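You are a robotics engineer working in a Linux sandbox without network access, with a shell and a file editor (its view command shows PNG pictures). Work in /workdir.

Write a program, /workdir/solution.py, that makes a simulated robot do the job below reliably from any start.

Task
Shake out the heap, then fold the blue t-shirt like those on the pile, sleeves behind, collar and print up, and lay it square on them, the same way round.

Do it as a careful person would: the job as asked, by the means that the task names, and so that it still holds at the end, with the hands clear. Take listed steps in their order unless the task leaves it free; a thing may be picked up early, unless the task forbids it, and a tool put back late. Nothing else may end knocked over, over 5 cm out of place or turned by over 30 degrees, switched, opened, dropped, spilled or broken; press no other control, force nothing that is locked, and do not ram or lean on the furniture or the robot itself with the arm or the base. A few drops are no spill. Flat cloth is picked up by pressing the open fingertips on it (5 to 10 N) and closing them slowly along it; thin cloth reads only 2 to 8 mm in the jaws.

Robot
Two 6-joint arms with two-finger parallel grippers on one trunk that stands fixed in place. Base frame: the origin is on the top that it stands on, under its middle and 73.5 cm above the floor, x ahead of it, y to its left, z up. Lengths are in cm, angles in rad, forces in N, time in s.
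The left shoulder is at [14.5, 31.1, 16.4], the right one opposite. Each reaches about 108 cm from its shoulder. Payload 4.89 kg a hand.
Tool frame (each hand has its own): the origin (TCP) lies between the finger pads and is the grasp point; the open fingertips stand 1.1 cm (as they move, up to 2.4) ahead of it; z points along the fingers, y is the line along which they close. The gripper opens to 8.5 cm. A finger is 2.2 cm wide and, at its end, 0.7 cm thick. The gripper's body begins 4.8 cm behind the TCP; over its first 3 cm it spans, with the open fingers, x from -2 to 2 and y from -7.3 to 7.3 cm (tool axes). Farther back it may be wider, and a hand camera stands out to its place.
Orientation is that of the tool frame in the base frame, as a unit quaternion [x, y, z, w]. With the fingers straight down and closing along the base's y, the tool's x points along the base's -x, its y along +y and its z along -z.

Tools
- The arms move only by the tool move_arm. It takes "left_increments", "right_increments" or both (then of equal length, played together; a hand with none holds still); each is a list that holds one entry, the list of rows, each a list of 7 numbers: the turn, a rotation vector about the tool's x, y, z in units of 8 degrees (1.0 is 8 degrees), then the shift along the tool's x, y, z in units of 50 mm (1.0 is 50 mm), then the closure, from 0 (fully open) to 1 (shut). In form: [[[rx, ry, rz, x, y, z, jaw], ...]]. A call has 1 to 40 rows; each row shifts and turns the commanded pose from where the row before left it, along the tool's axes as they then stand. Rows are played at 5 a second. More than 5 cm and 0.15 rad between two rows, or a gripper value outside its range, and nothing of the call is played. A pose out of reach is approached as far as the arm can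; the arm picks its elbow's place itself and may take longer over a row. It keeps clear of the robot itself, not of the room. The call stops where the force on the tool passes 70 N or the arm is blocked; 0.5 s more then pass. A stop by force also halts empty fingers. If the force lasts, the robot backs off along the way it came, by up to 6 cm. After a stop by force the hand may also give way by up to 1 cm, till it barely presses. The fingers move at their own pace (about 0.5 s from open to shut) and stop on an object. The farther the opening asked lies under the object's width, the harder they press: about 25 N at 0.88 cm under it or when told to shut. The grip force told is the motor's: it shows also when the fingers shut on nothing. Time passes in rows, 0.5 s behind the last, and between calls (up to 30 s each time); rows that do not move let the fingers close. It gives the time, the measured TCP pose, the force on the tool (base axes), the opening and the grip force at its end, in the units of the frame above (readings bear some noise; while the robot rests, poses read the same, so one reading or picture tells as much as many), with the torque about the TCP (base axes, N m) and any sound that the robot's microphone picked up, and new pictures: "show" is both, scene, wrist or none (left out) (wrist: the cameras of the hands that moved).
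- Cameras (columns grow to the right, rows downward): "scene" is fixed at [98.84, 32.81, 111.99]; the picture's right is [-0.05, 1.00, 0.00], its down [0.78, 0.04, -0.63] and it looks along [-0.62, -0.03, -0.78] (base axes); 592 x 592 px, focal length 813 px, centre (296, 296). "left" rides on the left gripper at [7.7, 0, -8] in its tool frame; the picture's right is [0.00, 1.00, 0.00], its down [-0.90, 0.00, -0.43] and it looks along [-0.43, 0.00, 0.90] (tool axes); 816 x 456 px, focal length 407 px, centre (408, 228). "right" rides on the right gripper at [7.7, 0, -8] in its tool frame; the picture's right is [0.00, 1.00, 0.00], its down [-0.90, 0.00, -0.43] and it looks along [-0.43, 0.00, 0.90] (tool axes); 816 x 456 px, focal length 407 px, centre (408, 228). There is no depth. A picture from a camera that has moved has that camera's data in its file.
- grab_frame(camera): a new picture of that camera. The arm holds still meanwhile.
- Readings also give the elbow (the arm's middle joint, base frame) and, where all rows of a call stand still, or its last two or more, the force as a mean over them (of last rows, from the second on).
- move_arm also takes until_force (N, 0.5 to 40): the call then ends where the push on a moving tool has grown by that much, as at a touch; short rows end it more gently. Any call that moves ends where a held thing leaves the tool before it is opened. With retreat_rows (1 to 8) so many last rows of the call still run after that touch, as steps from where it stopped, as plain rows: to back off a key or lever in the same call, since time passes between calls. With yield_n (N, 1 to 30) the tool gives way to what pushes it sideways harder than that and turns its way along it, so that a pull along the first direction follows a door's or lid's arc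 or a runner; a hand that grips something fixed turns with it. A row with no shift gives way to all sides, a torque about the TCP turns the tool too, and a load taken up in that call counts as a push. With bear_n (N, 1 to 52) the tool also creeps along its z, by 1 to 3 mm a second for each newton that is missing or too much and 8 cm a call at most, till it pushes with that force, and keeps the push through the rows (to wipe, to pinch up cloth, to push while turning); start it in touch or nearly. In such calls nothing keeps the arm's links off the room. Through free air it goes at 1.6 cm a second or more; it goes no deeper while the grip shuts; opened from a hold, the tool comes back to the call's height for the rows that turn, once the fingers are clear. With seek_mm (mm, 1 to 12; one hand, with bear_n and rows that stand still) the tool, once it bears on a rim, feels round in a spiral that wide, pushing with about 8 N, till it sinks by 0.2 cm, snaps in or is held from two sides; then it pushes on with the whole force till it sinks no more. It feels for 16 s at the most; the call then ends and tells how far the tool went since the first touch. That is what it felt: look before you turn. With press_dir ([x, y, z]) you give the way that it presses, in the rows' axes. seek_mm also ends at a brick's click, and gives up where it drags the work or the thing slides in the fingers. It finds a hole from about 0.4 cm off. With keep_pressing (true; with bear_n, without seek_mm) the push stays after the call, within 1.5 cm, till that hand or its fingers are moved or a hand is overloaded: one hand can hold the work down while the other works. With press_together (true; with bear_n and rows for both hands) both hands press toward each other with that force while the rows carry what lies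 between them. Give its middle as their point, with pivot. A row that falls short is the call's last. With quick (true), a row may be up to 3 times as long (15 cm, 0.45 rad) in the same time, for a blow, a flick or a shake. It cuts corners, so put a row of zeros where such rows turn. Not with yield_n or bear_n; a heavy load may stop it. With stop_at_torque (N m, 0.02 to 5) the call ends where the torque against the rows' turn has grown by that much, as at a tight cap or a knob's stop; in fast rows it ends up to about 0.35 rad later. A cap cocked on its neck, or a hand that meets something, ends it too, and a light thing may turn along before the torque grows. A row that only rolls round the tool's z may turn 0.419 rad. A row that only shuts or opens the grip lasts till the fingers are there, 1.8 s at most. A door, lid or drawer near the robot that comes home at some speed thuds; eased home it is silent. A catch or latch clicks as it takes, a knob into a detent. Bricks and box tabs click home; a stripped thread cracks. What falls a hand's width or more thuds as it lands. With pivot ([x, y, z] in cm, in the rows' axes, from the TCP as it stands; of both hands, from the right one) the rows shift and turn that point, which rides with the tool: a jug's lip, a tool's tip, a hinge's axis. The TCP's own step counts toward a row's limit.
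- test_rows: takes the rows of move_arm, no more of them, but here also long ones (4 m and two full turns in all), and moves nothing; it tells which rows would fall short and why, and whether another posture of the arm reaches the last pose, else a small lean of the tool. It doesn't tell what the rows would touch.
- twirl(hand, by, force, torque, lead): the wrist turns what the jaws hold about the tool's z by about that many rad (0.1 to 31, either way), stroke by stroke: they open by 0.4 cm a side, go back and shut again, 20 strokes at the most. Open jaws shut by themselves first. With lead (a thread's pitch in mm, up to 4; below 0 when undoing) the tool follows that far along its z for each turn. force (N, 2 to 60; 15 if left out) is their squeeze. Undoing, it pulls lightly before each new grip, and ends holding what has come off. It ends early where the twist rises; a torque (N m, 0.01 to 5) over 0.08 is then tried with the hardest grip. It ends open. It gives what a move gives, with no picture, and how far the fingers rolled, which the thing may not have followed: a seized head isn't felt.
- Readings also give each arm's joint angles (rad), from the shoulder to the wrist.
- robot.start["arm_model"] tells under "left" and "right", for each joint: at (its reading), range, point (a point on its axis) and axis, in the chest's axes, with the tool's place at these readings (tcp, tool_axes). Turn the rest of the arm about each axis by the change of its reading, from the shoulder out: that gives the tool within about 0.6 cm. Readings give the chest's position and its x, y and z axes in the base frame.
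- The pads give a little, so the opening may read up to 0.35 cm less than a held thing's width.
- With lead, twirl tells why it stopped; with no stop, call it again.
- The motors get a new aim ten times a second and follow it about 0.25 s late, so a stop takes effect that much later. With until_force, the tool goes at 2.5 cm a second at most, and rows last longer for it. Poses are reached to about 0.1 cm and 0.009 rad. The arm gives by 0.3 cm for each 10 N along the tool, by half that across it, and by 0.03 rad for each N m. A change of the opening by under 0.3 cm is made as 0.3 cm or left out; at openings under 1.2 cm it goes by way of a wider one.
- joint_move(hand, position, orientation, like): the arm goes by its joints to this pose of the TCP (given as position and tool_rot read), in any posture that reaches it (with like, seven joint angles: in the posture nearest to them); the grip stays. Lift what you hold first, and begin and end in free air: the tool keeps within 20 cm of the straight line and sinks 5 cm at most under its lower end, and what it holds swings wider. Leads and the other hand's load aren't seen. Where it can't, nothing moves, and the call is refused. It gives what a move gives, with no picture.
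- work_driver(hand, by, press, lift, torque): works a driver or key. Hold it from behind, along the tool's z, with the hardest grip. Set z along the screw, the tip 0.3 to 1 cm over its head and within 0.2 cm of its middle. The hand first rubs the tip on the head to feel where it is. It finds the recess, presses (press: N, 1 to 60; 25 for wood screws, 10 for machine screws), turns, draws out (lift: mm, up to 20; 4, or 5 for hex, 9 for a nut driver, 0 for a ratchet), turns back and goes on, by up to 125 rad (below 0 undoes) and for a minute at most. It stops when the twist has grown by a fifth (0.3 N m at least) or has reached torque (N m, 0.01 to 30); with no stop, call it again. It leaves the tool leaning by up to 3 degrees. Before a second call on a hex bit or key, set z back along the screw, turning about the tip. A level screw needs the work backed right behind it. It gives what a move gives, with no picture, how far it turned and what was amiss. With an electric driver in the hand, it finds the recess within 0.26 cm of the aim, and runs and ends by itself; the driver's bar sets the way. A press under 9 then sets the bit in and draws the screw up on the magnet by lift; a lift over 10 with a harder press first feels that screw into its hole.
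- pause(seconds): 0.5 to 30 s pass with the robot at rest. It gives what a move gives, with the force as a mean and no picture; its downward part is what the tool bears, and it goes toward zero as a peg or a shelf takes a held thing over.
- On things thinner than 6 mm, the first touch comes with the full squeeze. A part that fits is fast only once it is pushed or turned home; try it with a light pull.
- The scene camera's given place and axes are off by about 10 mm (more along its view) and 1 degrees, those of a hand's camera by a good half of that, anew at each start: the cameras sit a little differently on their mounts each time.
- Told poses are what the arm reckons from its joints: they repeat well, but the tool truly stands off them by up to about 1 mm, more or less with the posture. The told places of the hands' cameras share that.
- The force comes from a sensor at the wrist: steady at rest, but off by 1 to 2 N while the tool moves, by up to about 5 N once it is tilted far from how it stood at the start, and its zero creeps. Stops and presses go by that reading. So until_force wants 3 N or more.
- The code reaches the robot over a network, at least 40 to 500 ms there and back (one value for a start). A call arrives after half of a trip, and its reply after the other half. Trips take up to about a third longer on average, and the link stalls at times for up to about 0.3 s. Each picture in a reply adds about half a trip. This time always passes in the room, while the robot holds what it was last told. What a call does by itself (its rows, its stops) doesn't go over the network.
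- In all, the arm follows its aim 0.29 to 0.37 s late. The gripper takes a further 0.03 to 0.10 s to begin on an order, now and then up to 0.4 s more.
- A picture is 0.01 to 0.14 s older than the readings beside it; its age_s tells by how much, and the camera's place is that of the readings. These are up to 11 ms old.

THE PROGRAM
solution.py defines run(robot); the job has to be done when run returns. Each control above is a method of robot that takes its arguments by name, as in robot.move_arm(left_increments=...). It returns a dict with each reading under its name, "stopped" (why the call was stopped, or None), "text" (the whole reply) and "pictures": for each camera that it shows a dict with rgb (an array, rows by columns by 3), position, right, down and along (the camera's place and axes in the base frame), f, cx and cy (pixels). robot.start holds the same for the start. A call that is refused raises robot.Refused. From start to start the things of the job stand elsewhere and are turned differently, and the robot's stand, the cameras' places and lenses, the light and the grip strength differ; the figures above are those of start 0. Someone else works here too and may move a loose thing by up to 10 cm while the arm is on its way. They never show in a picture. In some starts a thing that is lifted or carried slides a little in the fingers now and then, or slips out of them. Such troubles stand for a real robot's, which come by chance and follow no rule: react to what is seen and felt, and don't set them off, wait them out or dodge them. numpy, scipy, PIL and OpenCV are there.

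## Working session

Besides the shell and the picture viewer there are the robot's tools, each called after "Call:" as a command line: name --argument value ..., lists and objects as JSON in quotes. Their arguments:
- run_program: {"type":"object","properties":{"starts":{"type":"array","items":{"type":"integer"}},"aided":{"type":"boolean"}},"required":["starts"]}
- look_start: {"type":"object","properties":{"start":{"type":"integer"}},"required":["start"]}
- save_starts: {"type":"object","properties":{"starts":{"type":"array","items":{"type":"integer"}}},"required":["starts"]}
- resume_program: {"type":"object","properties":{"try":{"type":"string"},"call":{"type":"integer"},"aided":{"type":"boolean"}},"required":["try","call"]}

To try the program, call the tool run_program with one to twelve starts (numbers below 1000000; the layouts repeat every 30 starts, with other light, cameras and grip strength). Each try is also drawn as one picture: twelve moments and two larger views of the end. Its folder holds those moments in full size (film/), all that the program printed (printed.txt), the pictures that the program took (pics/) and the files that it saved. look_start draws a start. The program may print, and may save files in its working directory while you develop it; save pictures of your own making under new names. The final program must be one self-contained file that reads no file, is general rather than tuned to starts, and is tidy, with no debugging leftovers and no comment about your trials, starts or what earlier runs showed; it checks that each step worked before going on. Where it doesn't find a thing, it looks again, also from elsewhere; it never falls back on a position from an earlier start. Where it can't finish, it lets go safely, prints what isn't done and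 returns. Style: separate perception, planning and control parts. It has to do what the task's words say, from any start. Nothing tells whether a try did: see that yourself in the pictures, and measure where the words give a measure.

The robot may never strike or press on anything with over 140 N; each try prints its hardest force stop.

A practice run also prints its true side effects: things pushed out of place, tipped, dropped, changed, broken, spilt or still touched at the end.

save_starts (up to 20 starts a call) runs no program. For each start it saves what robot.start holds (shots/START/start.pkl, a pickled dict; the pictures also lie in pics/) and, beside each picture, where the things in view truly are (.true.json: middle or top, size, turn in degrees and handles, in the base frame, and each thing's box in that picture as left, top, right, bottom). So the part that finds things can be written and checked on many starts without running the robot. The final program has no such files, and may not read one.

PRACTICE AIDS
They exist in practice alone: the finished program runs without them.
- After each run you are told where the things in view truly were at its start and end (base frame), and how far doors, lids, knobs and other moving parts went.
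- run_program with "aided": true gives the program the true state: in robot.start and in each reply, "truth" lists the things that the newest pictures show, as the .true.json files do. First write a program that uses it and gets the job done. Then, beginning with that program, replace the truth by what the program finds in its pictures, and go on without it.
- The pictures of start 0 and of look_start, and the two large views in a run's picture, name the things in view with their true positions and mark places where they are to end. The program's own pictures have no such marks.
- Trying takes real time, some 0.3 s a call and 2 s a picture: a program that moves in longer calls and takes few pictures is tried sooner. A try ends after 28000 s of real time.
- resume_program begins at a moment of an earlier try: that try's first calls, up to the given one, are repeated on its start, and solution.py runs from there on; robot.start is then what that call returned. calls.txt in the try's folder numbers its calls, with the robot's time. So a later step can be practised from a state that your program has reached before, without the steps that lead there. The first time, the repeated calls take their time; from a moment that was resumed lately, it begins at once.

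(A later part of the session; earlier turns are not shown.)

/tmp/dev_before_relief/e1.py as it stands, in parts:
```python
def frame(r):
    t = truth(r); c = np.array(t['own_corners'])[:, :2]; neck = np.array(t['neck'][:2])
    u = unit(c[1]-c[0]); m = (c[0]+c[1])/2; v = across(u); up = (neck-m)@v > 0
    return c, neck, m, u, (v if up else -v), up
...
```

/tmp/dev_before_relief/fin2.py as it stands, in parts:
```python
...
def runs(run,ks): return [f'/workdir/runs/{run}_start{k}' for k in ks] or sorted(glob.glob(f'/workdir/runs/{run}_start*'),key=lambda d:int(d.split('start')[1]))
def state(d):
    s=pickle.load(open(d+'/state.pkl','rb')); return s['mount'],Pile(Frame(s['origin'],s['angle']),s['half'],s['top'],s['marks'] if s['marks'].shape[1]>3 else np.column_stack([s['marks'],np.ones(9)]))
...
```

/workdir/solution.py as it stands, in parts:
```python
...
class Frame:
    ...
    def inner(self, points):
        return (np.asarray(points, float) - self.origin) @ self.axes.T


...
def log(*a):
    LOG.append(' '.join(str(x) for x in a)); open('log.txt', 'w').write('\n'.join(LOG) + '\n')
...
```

View /workdir/pics/m.png

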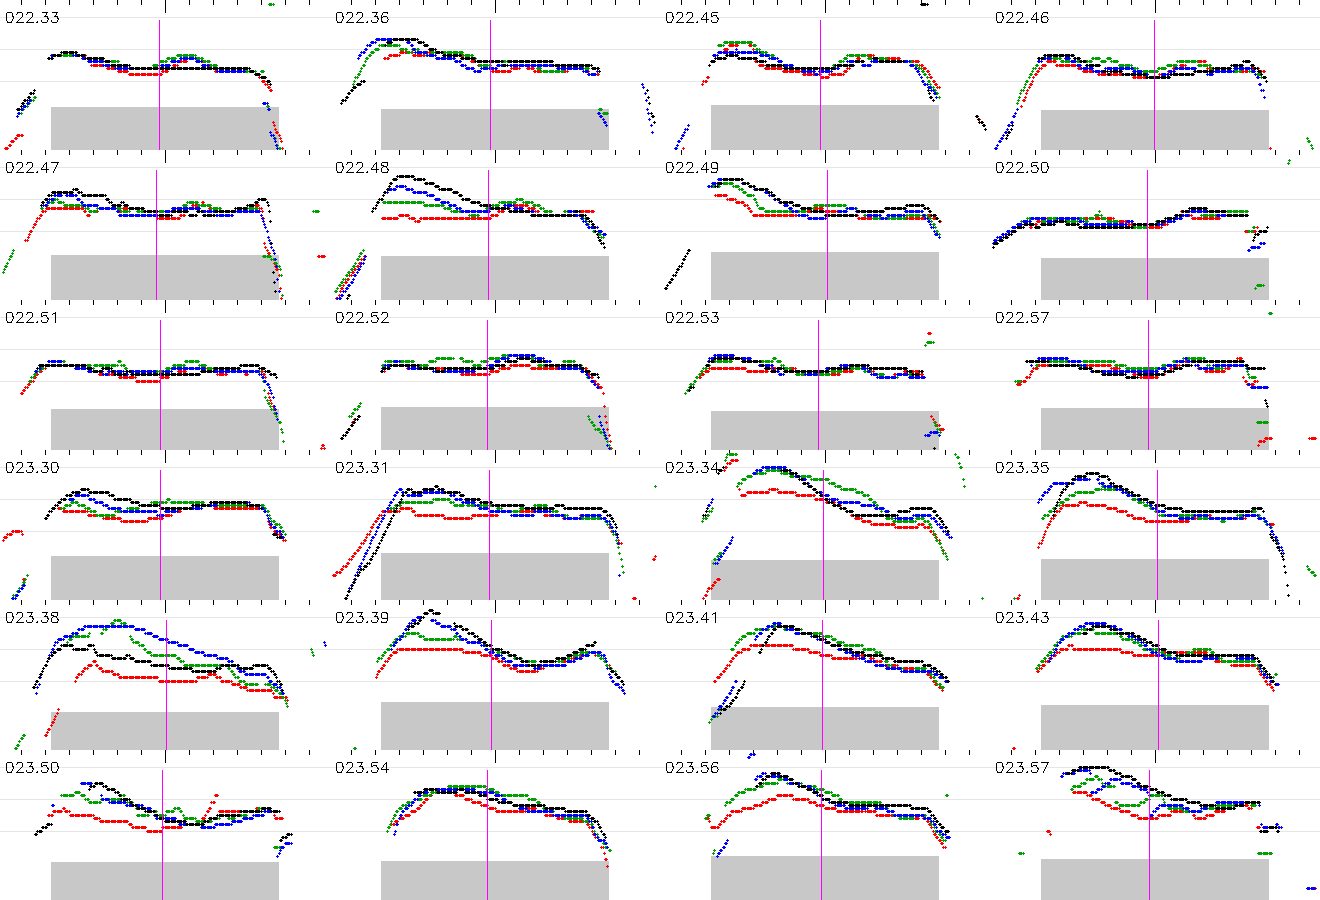

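```bash
cd /workdir; cat > /tmp/t12.py <<'E'
import sys,re,glob,pickle; sys.path.insert(0,'/workdir/dev')
from looks import *
from fin2 import runs
for d in runs(sys.argv[1],[]):
    mount,pile=state(d); L=open(d+'/log.txt').read().split('\n'); out=d[-2:]+f' top {pile.top:.1f}'
    for i,l in enumerate(L):
        if l.startswith('SNAP') and l.split()[1][1]=='4':
            m=re.match(r'\s+own (\[.*\]\]) neck (\[.*\]) open (\S+) top (\S+)',L[i-1]); own=np.array(eval(m[1])); q=pile.frame.inner(own[:,:2])
            hem=q[:2][np.argmin(q[:2,1])]; tip=q[2:]
            out+=f" | {l.split()[1]} {m[4]} hem {q[:2,1].round(1)} tips {q[2:,1].round(1)}"
    print(out)
E
python3 /tmp/t12.py 022; grep -n "def zigzag" -A16 runs/022_start45/solution.py;  grep -n "def stacking_holds" -A18 runs/022_start45/solution.py
```

```text
33 top 4.3 | a4 9.0 hem [-0.9  2.9] tips [-1.6  1.9] | b4 8.6 hem [-1.8  2.6] tips [-4.5  3.2] | c4 7.9 hem [-1.6  1. ] tips [-6.1  2.7]
36 top 4.2 | a4 9.5 hem [0.3 4.3] tips [-3.5  1. ] | b4 9.1 hem [-1.1  4.2] tips [-4.   2.2] | c4 8.7 hem [-1.7  2.5] tips [-5.9  1.3]
45 top 4.5 | a4 8.2 hem [-1.5  4.8] tips [-1.1  2.8] | b4 8.4 hem [-1.3  4.4] tips [-4.3  4. ] | c4 9.0 hem [-2.1  1.8] tips [-5.5  2.8]
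46 top 4.1 | a4 8.1 hem [-1.  3.] tips [-2.7  2.7] | b4 8.2 hem [-0.8  2.4] tips [-4.   3.9] | c4 7.8 hem [-1.9  1.5] tips [-4.8  2.6]
47 top 4.5 | a4 9.5 hem [-1.8  4.4] tips [-3.   1.9] | b4 8.7 hem [-1.4  3.8] tips [-4.4  3.2] | c4 8.6 hem [-2.   2.5] tips [-5.2  2.1]
48 top 4.4 | a4 8.7 hem [0.  3.3] tips [-3.3  3.3] | b4 8.8 hem [-0.6  3.1] tips [-4.6  3.5] | c4 9.5 hem [-1.2  1.5] tips [-6.4  2.8]
49 top 4.7 | a4 9.9 hem [-0.1  2.6] tips [-3.6  0.7] | b4 9.7 hem [-1.5  2.4] tips [-4.4  2. ] | c4 9.3 hem [-0.6  1.2] tips [-5.6  1.7]
50 top 4.3 | a4 9.2 hem [-1.4  4.2] tips [-3.   0.5] | b4 8.8 hem [-3.8  3.8] tips [-3.4  1. ] | c4 8.0 hem [-3.1  2.6] tips [-4.5 -0.8]
51 top 4.2 | a4 8.5 hem [-0.2  2.4] tips [-3.   1.8] | b4 8.2 hem [-1.1  1.8] tips [-4.8  2.8] | c4 7.6 hem [-2.1  0.4] tips [-6.2  1.5]
52 top 4.3 | a4 8.1 hem [-2.   1.8] tips [-1.5  3.8] | b4 8.1 hem [-2.3  1.5] tips [-4.2  4.5] | c4 7.7 hem [-3.1 -0.2] tips [-4.9  3.2]
53 top 4.1 | a4 8.9 hem [-2.   2.6] tips [-3.7  3.3] | b4 8.5 hem [-1.9  2.2] tips [-4.8  4.2] | c4 8.1 hem [-2.5  0.8] tips [-5.9  2.9]
57 top 4.3 | a4 9.7 hem [-0.6  4.2] tips [-3.   0.2] | b4 9.5 hem [-0.3  4.2] tips [-3.6  1.3] | c4 8.1 hem [-1.6  3.2] tips [-4.6  0.7]
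905:def stacking_holds(shirt, pile):
906-    """Holds along one side's fold line of the halved shirt, which then is laid on the pile in a zigzag.
907-
908-    The far side touches down first and the chest is laid back over it; the near side is drawn under at the end.
909-    """
910-    holds, half, top = [], pile.half[1], pile.top + 0.8
911-    for side in (1, -1):
912-        collar_end = max(-pile.half[0], shirt.reach(0, side * half, -DOWN)) + 2.0
913-        fold_end = shirt.reach(0, side * half, DOWN) - 1.8
914-        overhang = shirt.reach(0, 0, DOWN) - pile.half[0]
915-        middle = (collar_end + fold_end) / 2 - overhang / 2 - 1.0
916-        ends = [shirt.frame.outer([down, side * half]) for down in (collar_end, fold_end)]
917-        lifted = shirt.frame.outer([middle, side * (half - 8)])
918-        turning_z = top + 2 * half + 2.1 - FOLD_GRIP / 2
919-        zigzag = ((6, top + 37), (6, turning_z + 16), (-half, turning_z), (half - 0.3 * FOLD_GRIP, top + 1))
920-        for left, right, turn in ((*ends, np.pi), (*ends[::-1], 0.0)):
921-            stations = [Station(lifted, z, shirt.frame.angle + turn) for z in (26, top + 37)]
922-            stations += [Station(pile.frame.outer([middle, side * sideways]), z, pile.frame.angle + turn)
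923-                         for sideways, z in zigzag]
```

```bash
cd /workdir; python3 /tmp/t11.py 022:s2 023:s1 && echo ok; for k in 30 31 34 35 38 39 41 43 50 54 56 57; do echo $k $(grep INSPECT runs/023_start$k/log.txt | cut -c9-); done
```

```text
ok
30 0 [[6.4, -7.0], [-4.2, 2.0], [4.0, 4.6]] None 1 [] None
31 0 [[6.4, -5.4]] None 1 [] None 2 [[5.8, -7.0], [-2.8, -0.6], [8.0, -1.8]] None 3 [] None
34 0 [[1.8, -5.2], [-1.6, -0.0], [-7.2, -5.4]] it bulges 1 [[0.8, -7.0], [-0.2, -1.8], [8.0, -1.8]] it bulges
35 0 [[8.5, -4.5], [-1.3, -3.9]] it bulges 1 [[4.7, -5.9], [-3.7, -6.1]] None 2 [[6.1, -6.1], [8.1, -0.9], [7.9, 6.7]] it bulges 3 [[8.7, -6.9]] it bulges
38 0 [[-0.7, -4.4], [4.3, 0.8], [7.5, -7.0]] it bulges 1 [[-2.7, -5.0], [3.3, 0.2], [5.5, -7.0]] it bulges 2 [[3.3, -6.4], [7.9, -1.2], [-5.9, -7.0]] it bulges 3 [[4.3, -4.2]] None
39 0 [[5.5, -5.8], [-2.9, -7.0], [7.7, -0.6]] it bulges 1 [[4.5, -5.8], [7.5, 7.0]] it bulges 2 [[2.9, -6.2], [-1.5, -1.0]] None 3 [] None
41 0 [[5.0, -4.0], [-3.6, -4.4], [-2.2, 1.2]] it bulges 1 [[0.2, -4.2], [8.4, -4.0], [-1.6, 1.0]] it bulges
43 0 [[1.2, -5.3], [7.0, -0.1], [-7.2, -6.9]] it bulges 1 [[2.2, -4.9]] None 2 [[2.2, -6.5], [-2.0, -1.3], [6.2, -1.3]] it bulges 3 [[2.4, -6.9], [7.6, 6.9]] None
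50 0 [[7.3, -7.3], [-1.1, -7.5], [8.3, -2.1]] it bulges 1 [[7.5, -7.1], [-1.3, -7.5], [-0.7, -2.3]] it bulges
54 0 [[-2.7, -3.1], [5.5, -5.5], [5.5, -0.3]] it sticks out 1 [[-1.7, -3.3], [6.5, -5.9], [-2.3, 1.9]] None 2 [[5.9, -5.3], [-3.9, -3.7], [-3.7, 1.5]] it bulges 3 [[3.7, -4.1], [-5.3, -5.5]] None
56 0 [[3.6, -6.6], [-1.0, -1.4], [8.6, -1.4]] it bulges 1 [[-1.0, -3.8], [7.2, -4.8]] None 2 [[1.4, -5.6], [-7.0, -4.8], [-5.2, 0.4]] it bulges 3 [[-0.0, -4.6], [8.2, -5.0], [1.4, 0.6]] it bulges
57 0 [[6.3, -5.6], [-4.1, -6.0], [6.7, -0.4]] it bulges 1 [[6.3, -5.6], [-4.5, -6.0], [-4.1, 6.6]] it bulges
```

View /workdir/pics/m.png

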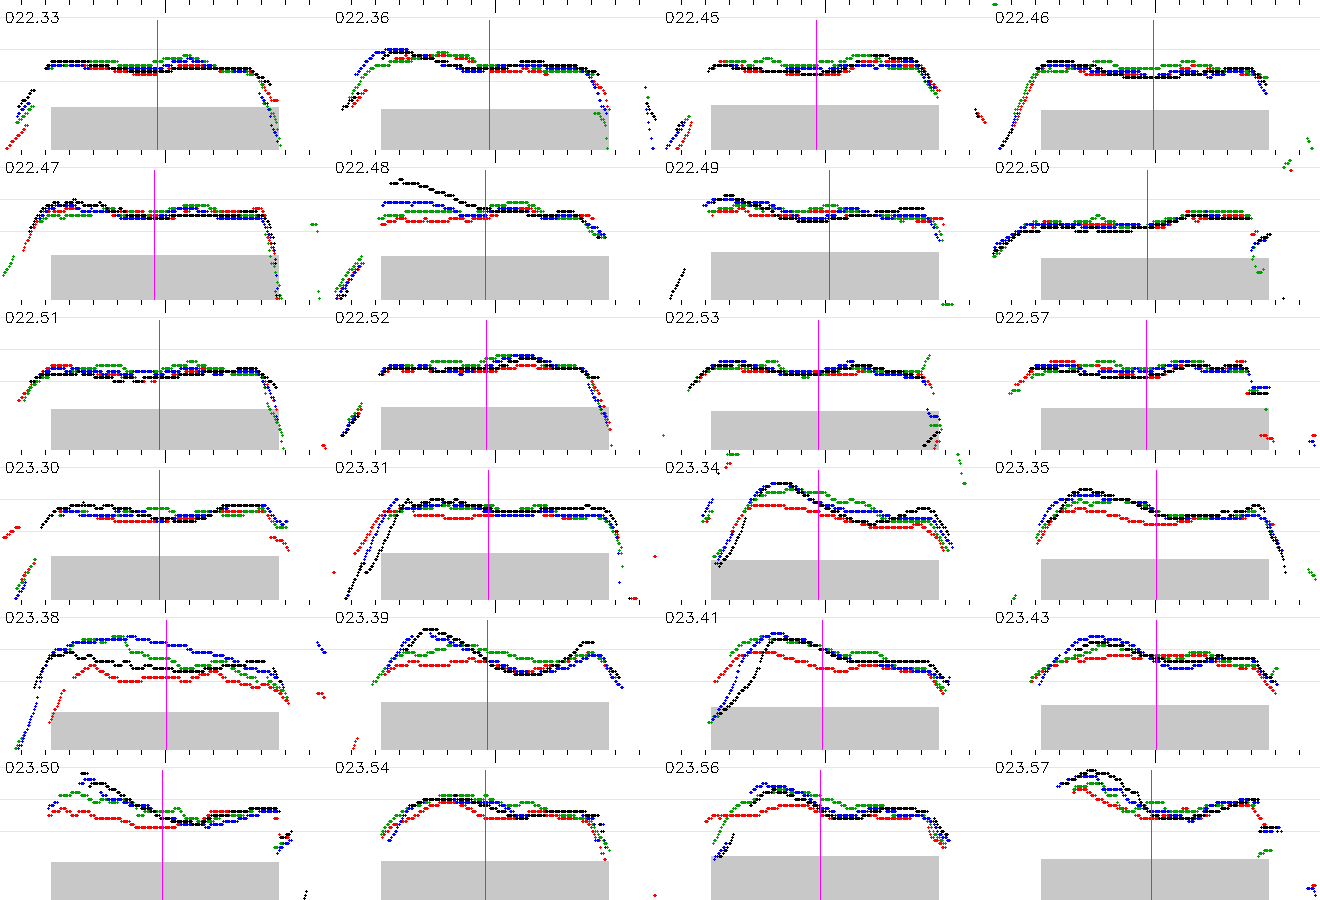

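```bash
cd /workdir; ls runs/022_start45/pics | tail -5; f=$(ls shots/*/pics/*scene.true.json | head -1); cat $f | tr -d ' \n' | cut -c1-1800; echo; cat runs/022_start45/printed.txt; cat dev/edit.py; grep -n "setback\|STOP" runs/023_start5[07]/printed.txt runs/023_start5[07]/log.txt | cut -c1-330
```

```text
168_left.png
170_left.json
170_left.png
172_left.json
172_left.png
{"time_s":0.0,"things":[{"name":"bluet-shirt","centre":[25.3,23.1,3.0],"corners":[[34.1,24.5,0.9],[25.4,33.9,1.1],[13.9,19.1,0.8],[23.5,13.6,0.3]],"top_z":9.8,"own_corners":[[24.5,30.2,0.2],[25.1,24.7,0.1],[15.1,19.5,0.1],[32.8,29.1,0.1]],"lies_open":0.2,"neck":[22.6,14.5,0.4],"box":[199,313,323,418]},{"name":"foldedbluet-shirt","centre":[29.4,-18.4,3.7],"size":[18.9,22.9,2.1],"yaw":68.0,"tilt":0,"foot_top_z":[2.7,4.8],"box":[0,312,40,436]}]}

shirt shaken out
shirt turned
shirt laid flat
shirt halved
shirt stacked
def edit(p, pairs):
    s=open(p).read()
    for a,b in pairs:
        if isinstance(a,tuple): a=s[s.index(a[0]):s.index(a[1]) if a[1] else None]
        assert s.count(a)==1,(p,a,s.count(a)); s=s.replace(a,b)
    open(p,'w').write(s)
runs/023_start50/printed.txt:8:setback: no clear way for the hands
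runs/023_start50/printed.txt:9:setback: the left hand fell short (stopped in row 10 (left hand): the arm was blocked (forearm on something outside); the commanded pose is now the measured one)
runs/023_start50/printed.txt:10:setback: no clear way for the hands
runs/023_start50/printed.txt:11:setback: no clear way for the hands
runs/023_start50/printed.txt:12:setback: no clear way for the hands
runs/023_start50/printed.txt:13:setback: no clear way for the hands
runs/023_start50/printed.txt:14:setback: no clear way for the hands
runs/023_start50/printed.txt:15:setback: no clear way for the hands
runs/023_start50/printed.txt:16:setback: no clear way for the hands
runs/023_start57/printed.txt:7:setback: no clear way for the hands
runs/023_start57/printed.txt:8:setback: no clear way for the hands
runs/023_start57/printed.txt:9:setback: the left hand fell short (stopped in row 9 (left hand): the arm was blocked; the commanded pose is now the measured one)
runs/023_start57/printed.txt:10:setback: no clear way for the hands
runs/023_start57/printed.txt:11:setback: no clear way for the hands
runs/023_start57/printed.txt:12:setback: no clear way for the hands
runs/023_start57/printed.txt:13:setback: no clear way for the hands
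runs/023_start57/printed.txt:14:setback: no clear way for the hands
runs/023_start57/printed.txt:15:setback: no clear way for the hands
runs/023_start50/log.txt:40:#23 move_arm 4 ['until_force'] t=38.9 wall=315 | [36.3, 30.7, 40.3] F[0.5, -2.0, -0.6] w0.36 g40.2 | [36.0, -12.8, 40.2] F[0.2, 3.1, 0.2] w0.28 g38.7 STOP stopped in row 3 (left hand): the force on the tool changed by as much as was asked; the commanded pose now li
runs/023_start50/log.txt:156:#99 move_arm 10 ['quick'] t=220.3 wall=2113 | [45.6, 37.0, 47.1] F[0.0, 0.1, -0.2] w3.0 g0.0 | [44.0, -64.6, 54.3] F[0.0, 0.6, 0.2] w2.44 g0.1 STOP stopped in row 10 (left hand): the arm was blocked (forearm on something outside); the commanded pose is now t
runs/023_start50/log.txt:164:#107 move_arm 3 ['quick'] t=235.0 wall=2131 | [44.1, 39.7, 49.5] F[0.3, 0.9, -0.8] w3.0 g0.1 | [43.8, -64.4, 67.7] F[-0.3, 0.9, 0.3] w2.44 g0.0 STOP stopped in row 3 (left hand): the arm was blocked; the commanded pose is now the measured one
runs/023_start57/log.txt:40:#23 move_arm 5 ['until_force'] t=44.3 wall=329 | [36.2, 30.6, 40.3] F[0.2, -0.9, 0.8] w0.36 g31.1 | [36.0, -12.7, 40.3] F[0.1, 0.5, -0.3] w0.31 g28.7 STOP stopped in row 4 (left hand): the force on the tool changed by as much as was asked; the commanded pose now li
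runs/023_start57/log.txt:126:#80 move_arm 13 ['until_force'] t=185.3 wall=1620 | [39.4, -37.2, 7.4] F[0.8, 0.4, 2.9] w6.53 g1.0 | [44.0, -59.2, 48.3] F[-0.2, 0.2, -0.2] w3.04 g0.2 STOP stopped in row 13 (left hand): the force on the tool changed by as much as was asked; the commanded pose now l
runs/023_start57/log.txt:130:#84 move_arm 13 ['until_force'] t=193.5 wall=1680 | [40.4, -38.8, 7.5] F[-0.1, 1.4, 2.5] w6.53 g0.3 | [44.0, -59.2, 48.3] F[0.0, -0.3, 0.1] w3.04 g0.1 STOP stopped in row 13 (left hand): the force on the tool changed by as much as was asked; the commanded pose now l
runs/023_start57/log.txt:148:#96 move_arm 9 ['quick'] t=214.9 wall=1731 | [46.4, 36.9, 46.8] F[-0.2, 1.4, 0.1] w2.99 g0.0 | [44.0, -59.0, 60.3] F[-0.2, -0.2, -0.5] w2.55 g0.1 STOP stopped in row 9 (left hand): the arm was blocked; the commanded pose is now the measured one
runs/023_start57/log.txt:156:#104 move_arm 4 ['quick'] t=232.4 wall=1752 | [44.0, 38.5, 48.5] F[-0.3, 0.9, -0.2] w2.99 g0.0 | [43.8, -58.9, 68.8] F[-0.6, -0.3, 0.2] w2.55 g0.0 STOP stopped in row 4 (left hand): the arm was blocked (forearm on something outside); the commanded pose is now th
```

```bash
cd /workdir; sed -n 146,170p runs/023_start50/log.txt | cut -c1-200; echo; sed -n 138,152p runs/023_start57/log.txt | cut -c1-200; cat dev/fake.py | head -70
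```

```text
      own [[26.0, -45.4, 4.9], [29.4, -38.5, 5.3], [33.1, -47.3, 6.0], [35.7, -44.7, 4.9]] neck [24.5, -44.7, 5.6] open 0.29 top 9.8
#94 move_arm 4 ['quick'] t=210.2 wall=2098 | [42.7, -33.8, 29.1] F[1.3, 0.5, -0.9] w8.48 g0.1 | [44.0, -64.8, 48.3] F[0.2, 0.3, 0.5] w2.96 g0.0
#95 grab_frame 0 ['left'] t=None wall=2099
      own [[26.0, -45.4, 4.9], [29.4, -38.5, 5.3], [33.1, -47.3, 6.0], [35.7, -44.7, 4.9]] neck [24.5, -44.7, 5.6] open 0.29 top 9.8
FAULT it bulges
#96 move_arm 3 ['quick'] t=213.4 wall=2103 | [51.8, -27.4, 15.8] F[2.6, 0.8, 0.1] w8.48 g0.1 | [44.0, -64.7, 48.3] F[0.6, 0.6, 0.9] w2.96 g0.1
#97 grab_frame 0 ['left'] t=None wall=2105
      own [[26.0, -45.4, 4.9], [29.4, -38.5, 5.3], [33.1, -47.3, 6.0], [35.7, -44.7, 4.9]] neck [24.5, -44.7, 5.6] open 0.29 top 9.8
INSPECT 1 [[7.5, -7.1], [-1.3, -7.5], [-0.7, -2.3]] it bulges
#98 move_arm 4 [] t=216.2 wall=2108 | [54.8, -25.0, 18.4] F[2.8, 0.3, -0.9] w2.48 g0.1 | [44.0, -64.6, 54.3] F[-0.4, 0.4, -0.5] w2.44 g0.0
#99 move_arm 10 ['quick'] t=220.3 wall=2113 | [45.6, 37.0, 47.1] F[0.0, 0.1, -0.2] w3.0 g0.0 | [44.0, -64.6, 54.3] F[0.0, 0.6, 0.2] w2.44 g0.1 STOP stopped in row 10 (left hand): the arm was blocked (
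#100 move_arm 4 [] t=222.2 wall=2115 | [45.8, 37.1, 53.0] F[-0.3, 0.2, -0.5] w2.48 g0.0 | [44.0, -64.6, 60.3] F[0.3, 0.2, -0.2] w2.44 g0.0
#101 move_arm 4 [] t=224.1 wall=2117 | [46.0, 37.1, 59.0] F[-0.5, 0.2, -0.8] w2.48 g0.0 | [44.0, -64.6, 66.4] F[-0.4, 0.2, -0.5] w2.44 g0.0
#102 move_arm 4 [] t=225.9 wall=2119 | [46.1, 37.2, 61.0] F[-0.1, 0.3, -0.4] w2.48 g0.0 | [44.0, -64.5, 67.6] F[0.2, -0.1, -0.6] w2.44 g0.0 SHORT right: row 3 (row 3: joint 3 at its end (1 is at the s
#103 move_arm 4 [] t=227.6 wall=2122 | [46.2, 37.1, 63.0] F[-0.2, 0.0, -0.3] w2.48 g0.1 | [43.9, -64.4, 67.6] F[-0.2, -0.3, -0.5] w2.44 g0.0 SHORT right: row 3 (row 3: joint 3 at its end (1 is at the 
#104 move_arm 4 [] t=229.3 wall=2124 | [46.3, 37.2, 65.0] F[-0.5, 0.1, -0.8] w2.48 g0.1 | [43.9, -64.4, 67.6] F[-0.5, -0.3, -0.3] w2.44 g0.0 SHORT right: row 3 (row 3: joint 3 at its end (1 is at the 
#105 move_arm 4 [] t=231.1 wall=2126 | [46.4, 37.3, 67.1] F[0.0, -0.1, -0.1] w2.48 g0.1 | [43.8, -64.4, 67.7] F[-0.3, 0.0, -0.7] w2.44 g0.3 SHORT right: row 3 (row 3: joint 3 at its end (1 is at the s
#106 move_arm 4 [] t=232.8 wall=2129 | [46.4, 37.2, 67.9] F[-0.1, 0.1, -0.5] w2.48 g0.1 | [43.8, -64.4, 67.8] F[0.5, -0.1, -0.4] w2.44 g0.0 SHORT left : row 3 (row 3: joint 3 at its end (1 is at the s
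#107 move_arm 3 ['quick'] t=235.0 wall=2131 | [44.1, 39.7, 49.5] F[0.3, 0.9, -0.8] w3.0 g0.1 | [43.8, -64.4, 67.7] F[-0.3, 0.9, 0.3] w2.44 g0.0 STOP stopped in row 3 (left hand): the arm was blocked; 
#108 move_arm 9 ['quick'] t=238.3 wall=2135 | [44.1, 39.7, 49.5] F[0.2, 0.7, 0.0] w3.0 g0.0 | [34.9, -46.6, 11.4] F[-0.5, 0.5, 0.6] w2.96 g0.1
#109 move_arm 2 [] t=239.6 wall=2148 | [44.1, 39.7, 49.5] F[0.1, 0.7, -0.1] w3.0 g0.0 | [34.8, -46.8, 8.0] F[-0.9, 0.6, 4.3] w2.96 g0.5
#110 move_arm 10 ['bear_n'] t=243.3 wall=2219 | [44.1, 39.7, 49.5] F[0.1, 0.7, 0.2] w3.0 g0.2 | [34.8, -46.8, 8.0] F[-1.2, -1.0, 6.5] w0.24 g37.6
#111 move_arm 4 [] t=244.9 wall=2251 | [44.1, 39.7, 49.5] F[0.0, 0.8, -0.1] w3.0 g0.0 | [34.8, -46.7, 8.3] F[0.1, 0.3, 0.7] w0.24 g38.3
#112 move_arm 4 [] t=246.9 wall=2278 | [44.2, 39.6, 55.5] F[-0.5, 0.7, -0.1] w2.48 g0.0 | [34.7, -46.7, 14.3] F[-0.2, 0.5, -0.4] w2.56 g0.0
#113 move_arm 4 [] t=248.9 wall=2281 | [44.3, 39.4, 61.5] F[0.2, 0.0, -0.2] w2.48 g0.0 | [34.7, -46.7, 20.4] F[-0.8, 0.7, -0.6] w2.56 g0.2

#90 move_arm 4 ['quick'] t=202.7 wall=1713 | [43.2, -29.3, 29.0] F[-0.8, -2.1, 1.1] w8.53 g0.1 | [44.0, -59.1, 48.3] F[-0.4, 0.1, -0.5] w3.04 g0.1
#91 grab_frame 0 ['left'] t=None wall=1715
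      own [[28.4, -42.6, 4.9], [28.0, -39.1, 5.4], [34.7, -43.6, 5.7], [34.2, -39.0, 4.9]] neck [25.9, -47.9, 5.2] open 0.28 top 9.7
FAULT it bulges
#92 move_arm 3 ['quick'] t=205.7 wall=1719 | [52.2, -23.7, 15.8] F[-3.2, -5.0, 1.2] w8.53 g0.1 | [44.1, -59.1, 48.3] F[0.0, 0.0, 0.0] w3.04 g0.1
#93 grab_frame 0 ['left'] t=None wall=1721
      own [[28.4, -42.6, 4.9], [28.0, -39.1, 5.4], [34.7, -43.6, 5.7], [34.2, -39.0, 4.9]] neck [25.9, -47.9, 5.2] open 0.28 top 9.7
INSPECT 1 [[6.3, -5.6], [-4.5, -6.0], [-4.1, 6.6]] it bulges
#94 move_arm 4 [] t=208.7 wall=1724 | [55.3, -21.2, 18.4] F[-2.1, -5.3, 1.4] w2.47 g0.0 | [44.0, -59.1, 54.3] F[-0.2, -0.2, -0.3] w2.55 g0.0
#95 move_arm 4 [] t=210.9 wall=1727 | [58.3, -18.7, 21.1] F[-1.9, -4.8, 0.8] w2.47 g0.2 | [44.0, -59.1, 60.3] F[-0.5, 0.0, -0.7] w2.55 g0.1
#96 move_arm 9 ['quick'] t=214.9 wall=1731 | [46.4, 36.9, 46.8] F[-0.2, 1.4, 0.1] w2.99 g0.0 | [44.0, -59.0, 60.3] F[-0.2, -0.2, -0.5] w2.55 g0.1 STOP stopped in row 9 (left hand): the arm was blocked
#97 move_arm 4 [] t=216.9 wall=1734 | [46.5, 36.9, 52.8] F[-1.1, 0.8, 0.0] w2.47 g0.1 | [44.0, -59.0, 66.2] F[-0.7, 0.5, -0.2] w2.55 g0.1
#98 move_arm 4 [] t=219.4 wall=1737 | [46.8, 37.0, 58.8] F[0.1, 0.0, -0.3] w2.47 g0.0 | [44.0, -59.0, 68.6] F[0.2, -0.5, -0.3] w2.55 g0.1 SHORT right: row 4 (row 4: joint 3 at its end (1 is at the sho
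#99 move_arm 4 [] t=221.3 wall=1739 | [46.9, 37.0, 60.7] F[-0.3, 0.6, -0.9] w2.47 g0.1 | [44.0, -59.0, 68.6] F[0.3, -0.3, -0.4] w2.55 g0.0 SHORT right: row 3 (row 3: joint 3 at its end (1 is at the sh
#100 move_arm 4 [] t=223.2 wall=1741 | [46.9, 37.0, 62.8] F[-0.5, 0.0, 0.2] w2.47 g0.1 | [43.9, -59.0, 68.6] F[0.5, -0.2, -0.5] w2.55 g0.1 SHORT right: row 3 (row 3: joint 3 at its end (1 is at the sh
"""Kinematic stand-in for the robot: catches planning errors without the simulator."""
import pickle, numpy as np, copy
from scipy.spatial.transform import Rotation
class Fake:
    class Refused(Exception): pass
    def __init__(s, k, truths=None, pics=None):
        s.start = pickle.load(open(f'/workdir/shots/{k}/start.pkl', 'rb')); s.r = dict(s.start); s.truths = truths; s.pics = pics; s.t = 0
    def reply(s):
        r = dict(s.r); r['stopped'] = None; r['time_s'] = round(s.t, 1); return r
    def move_arm(s, **kw):
        for h in ('left', 'right'):
            if h+'_increments' not in kw: continue
            rows = kw[h+'_increments'][0]; assert 1 <= len(rows) <= 40
            p = np.array(s.r[h+'_position'], float); R = Rotation.from_quat(s.r[h+'_tool_rot'])
            if 'until_force' in kw: rows = rows[:max(1, len(rows)*2//3)]
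            for w in rows:
                lim = 3 if kw.get('quick') else 1
                assert np.linalg.norm(w[3:6]) <= lim and np.linalg.norm(w[:3])*np.radians(8) <= 0.15*lim, w
                p = p+R.apply(np.array(w[3:6])*5); R = R*Rotation.from_rotvec(np.array(w[:3])*np.radians(8))
            s.r[h+'_position'] = list(p); s.r[h+'_tool_rot'] = list(R.as_quat()); s.r[h+'_width'] = max(0.24, 8.5*(1-rows[-1][6]))
        s.t += 0.2*len(rows)+0.8
        return s.reply()
    def joint_move(s, hand, position, orientation, like):
        s.r[hand+'_position'] = position; s.r[hand+'_tool_rot'] = orientation; return s.reply()
    def pause(s, seconds): s.t += seconds; return s.reply()
    def grab_frame(s, camera):
        r = dict(stopped=None)
        if s.truths: r['truth'] = s.truths.pop(0)
        if s.pics: r['pictures'] = {camera: s.pics.pop(0)}
        return r
    def test_rows(s, **kw):
        for v in kw.values(): assert len(v[0]) <= 40
        return dict(stopped=None, text='every row is in reach')
```

```bash
cd /workdir; for d in 021_start46 023_start54 022_start46; do echo $d; grep -n -m1 -A8 HOLD runs/$d/log.txt | grep -v "own \[" | cut -c1-420; done; grep -h -m1 -A6 HOLD runs/02[23]_start*/log.txt | grep bear_n | cut -c1-200
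```

```text
021_start46
26:HOLD {'right': ([32.6, 29.0], 36, [0.0, 0.0]), 'left': ([15.6, 16.6], 36, [16.0, 12.0])}
27-#16 move_arm 14 ['quick'] t=24.3 wall=33 | [15.0, 16.2, 6.1] F[0.9, 0.0, 0.4] w3.04 g0.0 | [32.5, 29.0, 6.3] F[0.0, -0.1, 0.4] w2.99 g0.0
28-#17 move_arm 2 [] t=25.6 wall=39 | [15.0, 16.1, 2.6] F[0.2, 0.1, 0.5] w3.04 g0.3 | [32.6, 29.0, 2.8] F[0.5, -0.6, 0.4] w2.99 g0.0
29-#18 move_arm 10 ['bear_n'] t=28.4 wall=73 | [15.0, 16.0, 2.6] F[0.0, -0.1, 1.2] w0.32 g33.6 | [32.6, 29.1, 2.7] F[0.2, 0.0, 1.4] w0.27 g36.9 STOP stopped in row 6 (left hand): the force on the tool passed its limit at 70 N (the readings are from after the 
30-#19 move_arm 4 [] t=30.0 wall=95 | [15.0, 16.1, 3.2] F[0.7, -0.1, -0.4] w0.32 g33.3 | [32.6, 29.1, 3.2] F[-0.1, 0.1, -0.4] w0.27 g36.7
31-#20 move_arm 28 [] t=36.7 wall=187 | [36.4, 22.5, 40.2] F[-0.7, 0.3, -0.7] w0.27 g32.1 | [36.0, 1.4, 40.2] F[0.3, 0.3, -0.3] w0.27 g36.0
32-#21 move_arm 4 ['until_force'] t=43.4 wall=259 | [36.1, 36.0, 40.3] F[0.2, -1.9, -0.4] w0.27 g32.8 | [36.1, -12.2, 40.4] F[-0.5, 1.9, -0.5] w0.27 g36.6 STOP stopped in row 4 (left hand): the force on the tool changed by as much as was asked; the commanded pose now li
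33-#22 move_arm 1 [] t=44.5 wall=268 | [36.0, 35.5, 40.2] F[0.6, -0.9, -0.6] w0.27 g32.3 | [36.0, -11.7, 40.2] F[0.2, 0.8, -0.1] w0.27 g36.9
34-#23 move_arm 5 ['quick'] t=46.4 wall=291 | [36.0, 35.5, 40.3] F[-0.1, -1.1, -0.9] w0.27 g32.4 | [36.0, -11.8, 40.2] F[0.7, 1.2, -0.2] w0.27 g37.1
023_start54
34:HOLD {'right': ([32.6, 29.2], 36, [0.0, 0.0]), 'left': ([15.6, 17.0], 36, [16.0, 12.0])}
35-#18 move_arm 14 ['quick'] t=29.2 wall=45 | [14.9, 16.6, 6.2] F[0.8, 0.1, 0.6] w3.04 g0.0 | [32.6, 29.1, 6.3] F[0.1, 0.6, 0.0] w3.01 g0.0
36-#19 move_arm 2 [] t=30.7 wall=51 | [15.0, 16.6, 2.6] F[0.9, 0.9, 1.2] w3.04 g0.0 | [32.6, 29.2, 2.8] F[0.0, 0.4, 0.6] w3.01 g0.2
37-#20 move_arm 10 ['bear_n'] t=32.2 wall=66 | [15.0, 16.5, 2.7] F[-5.0, 1.0, 15.5] w1.73 g0.4 | [32.6, 29.3, 2.7] F[-0.7, 1.3, 2.4] w1.73 g0.2 STOP stopped in row 3 (left hand): the force on the tool passed its limit at 70 N (the readings are from after the 
38-#21 move_arm 4 [] t=34.0 wall=97 | [15.0, 16.5, 3.3] F[1.0, 0.1, 0.5] w0.52 g8.0 | [32.6, 29.3, 3.2] F[0.0, 0.5, -0.4] w0.29 g43.6
39-#22 move_arm 29 [] t=41.1 wall=255 | [36.4, 27.3, 40.2] F[-0.6, 0.4, -0.5] w0.29 g43.4 | [36.0, 6.4, 40.3] F[-0.1, 0.4, -0.7] w0.29 g42.8
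40-#23 move_arm 4 ['until_force'] t=48.0 wall=385 | [36.1, 41.2, 40.3] F[-0.4, -2.2, -0.2] w0.29 g44.1 | [36.0, -7.5, 40.3] F[-0.1, 3.3, -0.4] w0.29 g42.8 STOP stopped in row 4 (left hand): the force on the tool changed by as much as was asked; the commanded pose now li
41-#24 move_arm 1 [] t=49.2 wall=399 | [36.0, 40.6, 40.3] F[0.0, -1.0, -0.1] w0.29 g43.8 | [36.0, -7.0, 40.3] F[-0.5, 1.5, 0.2] w0.29 g43.3
42-#25 move_arm 5 ['quick'] t=51.2 wall=429 | [35.9, 40.6, 40.3] F[-0.2, -1.3, -0.1] w0.29 g44.0 | [36.0, -6.9, 40.3] F[0.0, 2.0, 0.1] w0.29 g43.2
022_start46
26:HOLD {'right': ([32.6, 29.0], 36, [0.0, 0.0]), 'left': ([15.6, 16.6], 36, [16.0, 12.0])}
27-#16 move_arm 14 ['quick'] t=26.3 wall=39 | [15.0, 16.2, 6.2] F[0.8, 0.2, 1.0] w3.04 g0.0 | [32.9, 28.9, 6.2] F[0.3, 0.0, 0.4] w2.99 g0.0
28-#17 move_arm 2 [] t=27.6 wall=46 | [15.0, 16.1, 2.6] F[0.6, 0.1, 1.0] w3.04 g0.1 | [32.6, 29.0, 2.8] F[-0.3, 0.0, 0.5] w2.99 g0.0
29-#18 move_arm 12 ['bear_n'] t=50.6 wall=319 | [15.0, 16.1, 2.6] F[0.4, 1.3, 7.2] w0.36 g9.1 | [32.6, 29.1, 2.6] F[-0.8, 0.6, 6.5] w0.24 g40.9
30-#19 move_arm 4 [] t=52.3 wall=340 | [15.0, 16.1, 2.9] F[0.2, 0.0, -0.4] w0.36 g9.4 | [32.6, 29.0, 2.8] F[0.0, -0.3, -0.2] w0.24 g41.3
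31-#20 move_arm 28 [] t=59.0 wall=430 | [36.5, 22.5, 40.2] F[0.2, 0.2, -0.9] w0.32 g7.5 | [36.1, 1.3, 40.3] F[0.3, 0.1, -0.7] w0.2 g40.9
32-#21 move_arm 4 ['until_force'] t=66.0 wall=503 | [36.1, 36.7, 40.4] F[0.3, -2.1, -0.2] w0.32 g7.6 | [36.0, -12.7, 40.2] F[-0.6, 2.7, 0.1] w0.24 g41.3 STOP stopped in row 4 (left hand): the force on the tool changed by as much as was asked; the commanded pose now li
33-#22 move_arm 1 [] t=67.0 wall=511 | [36.0, 36.1, 40.3] F[0.2, -1.1, -0.1] w0.32 g7.4 | [36.0, -12.3, 40.4] F[-0.3, 0.6, -0.6] w0.24 g41.1
34-#23 move_arm 5 ['quick'] t=68.9 wall=531 | [36.0, 36.2, 40.3] F[0.1, -1.7, -1.2] w0.32 g7.8 | [36.1, -12.2, 40.4] F[0.0, 0.9, -0.1] w0.24 g40.6
#18 move_arm 12 ['bear_n'] t=38.6 wall=241 | [32.0, 31.4, 2.8] F[0.5, -0.4, 6.0] w0.51 g7.8 | [17.6, 15.5, 2.6] F[0.5, 0.3, 7.0] w0.4 g8.3
#18 move_arm 12 ['bear_n'] t=35.8 wall=182 | [32.0, 31.4, 2.8] F[1.0, 0.6, 6.5] w0.4 g27.0 | [17.4, 15.5, 2.6] F[-1.3, 0.6, 6.7] w0.4 g5.6
#18 move_arm 12 ['bear_n'] t=33.9 wall=158 | [15.0, 16.1, 2.6] F[0.1, -0.5, 7.8] w0.45 g4.8 | [32.7, 29.3, 2.7] F[-1.6, 0.1, 6.2] w0.49 g3.2
#18 move_arm 12 ['bear_n'] t=50.6 wall=319 | [15.0, 16.1, 2.6] F[0.4, 1.3, 7.2] w0.36 g9.1 | [32.6, 29.1, 2.6] F[-0.8, 0.6, 6.5] w0.24 g40.9
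#18 move_arm 12 ['bear_n'] t=32.5 wall=161 | [15.1, 16.1, 2.6] F[-2.9, 0.5, 6.8] w0.44 g4.1 | [32.8, 29.3, 2.6] F[-0.1, 1.1, 7.0] w0.4 g3.1
#18 move_arm 12 ['bear_n'] t=31.5 wall=176 | [32.0, 31.6, 2.8] F[1.2, -0.4, 6.7] w0.36 g24.2 | [17.7, 15.6, 2.6] F[-0.6, 0.6, 7.1] w0.53 g5.1
#18 move_arm 12 ['bear_n'] t=38.4 wall=204 | [14.8, 16.1, 2.6] F[-1.4, 1.7, 7.4] w0.36 g3.8 | [32.8, 29.3, 2.6] F[-0.6, 1.1, 6.1] w0.33 g4.8
#18 move_arm 12 ['bear_n'] t=32.1 wall=169 | [37.1, 11.6, 2.7] F[1.0, 0.5, 7.2] w0.48 g11.9 | [22.7, -4.7, 2.6] F[-1.1, -0.4, 8.7] w0.4 g7.1
#18 move_arm 12 ['bear_n'] t=37.0 wall=192 | [15.0, 16.0, 2.6] F[-0.4, 0.8, 6.3] w0.28 g40.8 | [32.7, 29.3, 2.6] F[0.0, 1.0, 6.9] w0.52 g4.8
#18 move_arm 12 ['bear_n'] t=34.3 wall=169 | [15.2, 16.3, 2.6] F[-1.4, -1.3, 6.8] w0.55 g2.7 | [32.6, 29.5, 2.6] F[0.0, 1.0, 6.2] w0.36 g26.8
#18 move_arm 12 ['bear_n'] t=30.6 wall=163 | [32.0, 31.4, 2.8] F[1.2, -0.6, 6.3] w0.67 g5.0 | [17.4, 15.5, 2.6] F[-0.1, 1.4, 6.8] w0.52 g3.9
#18 move_arm 12 ['bear_n'] t=38.1 wall=179 | [35.7, 12.4, 2.6] F[-0.3, -0.1, 7.7] w0.31 g37.3 | [20.8, -3.6, 2.7] F[0.3, 0.1, 8.0] w0.57 g5.6
#20 move_arm 10 ['bear_n'] t=30.3 wall=107 | [32.1, 31.6, 2.8] F[1.5, 0.9, 6.9] w0.53 g13.7 | [17.4, 15.3, 2.6] F[-0.8, 1.1, 5.3] w0.32 g21.9
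#20 move_arm 10 ['bear_n'] t=36.4 wall=207 | [32.3, 31.6, 2.7] F[-0.2, 0.9, 6.2] w0.4 g24.8 | [17.5, 15.3, 2.6] F[-1.8, 0.2, 7.2] w0.48 g3.8
#20 move_arm 10 ['bear_n'] t=34.1 wall=112 | [32.1, 31.6, 2.8] F[0.6, 0.4, 6.8] w0.45 g24.9 | [17.4, 15.5, 2.6] F[0.0, 1.5, 5.9] w0.35 g21.7
#20 move_arm 10 ['bear_n'] t=39.2 wall=216 | [31.5, 31.8, 2.7] F[-1.2, 0.6, 7.1] w0.85 g3.7 | [17.4, 15.5, 2.6] F[-0.4, 0.9, 6.7] w0.33 g26.0
#20 move_arm 10 ['bear_n'] t=34.1 wall=116 | [15.0, 16.1, 2.6] F[0.3, 2.5, 6.7] w0.4 g12.5 | [32.8, 29.1, 2.7] F[-0.9, 0.8, 8.0] w0.23 g19.5
#20 move_arm 10 ['bear_n'] t=27.1 wall=99 | [32.2, 31.5, 2.7] F[1.0, -1.4, 6.4] w0.39 g35.0 | [17.6, 15.3, 2.6] F[-0.9, 0.7, 7.1] w0.32 g27.4
#20 move_arm 10 ['bear_n'] t=31.6 wall=97 | [15.1, 16.5, 2.6] F[-0.2, -0.6, 6.1] w0.44 g29.4 | [32.2, 30.1, 2.7] F[1.0, 0.8, 6.9] w0.32 g28.5
#20 move_arm 10 ['bear_n'] t=32.4 wall=153 | [14.9, 16.1, 2.6] F[-1.3, 1.0, 7.4] w0.32 g37.2 | [32.7, 29.2, 2.6] F[-0.3, 1.2, 6.3] w0.29 g37.1
#20 move_arm 10 ['bear_n'] t=28.7 wall=99 | [36.9, 11.5, 2.8] F[0.5, 0.5, 7.1] w0.4 g41.4 | [22.5, -4.7, 2.6] F[-0.9, 1.4, 7.8] w0.28 g39.2
#20 move_arm 10 ['bear_n'] t=32.2 wall=66 | [15.0, 16.5, 2.7] F[-5.0, 1.0, 15.5] w1.73 g0.4 | [32.6, 29.3, 2.7] F[-0.7, 1.3, 2.4] w1.73 g0.2 STOP stopped in row 3 (left hand): the force on the tool pa
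#20 move_arm 10 ['bear_n'] t=31.4 wall=214 | [32.0, 31.5, 2.8] F[-1.1, -0.1, 7.2] w0.48 g20.2 | [17.4, 15.3, 2.7] F[-1.0, 1.0, 7.3] w0.48 g4.0
#20 move_arm 10 ['bear_n'] t=33.3 wall=114 | [35.2, 12.6, 2.7] F[-0.2, 1.0, 7.4] w0.36 g31.6 | [20.9, -3.5, 2.7] F[-0.4, 1.1, 7.4] w0.36 g29.7
```

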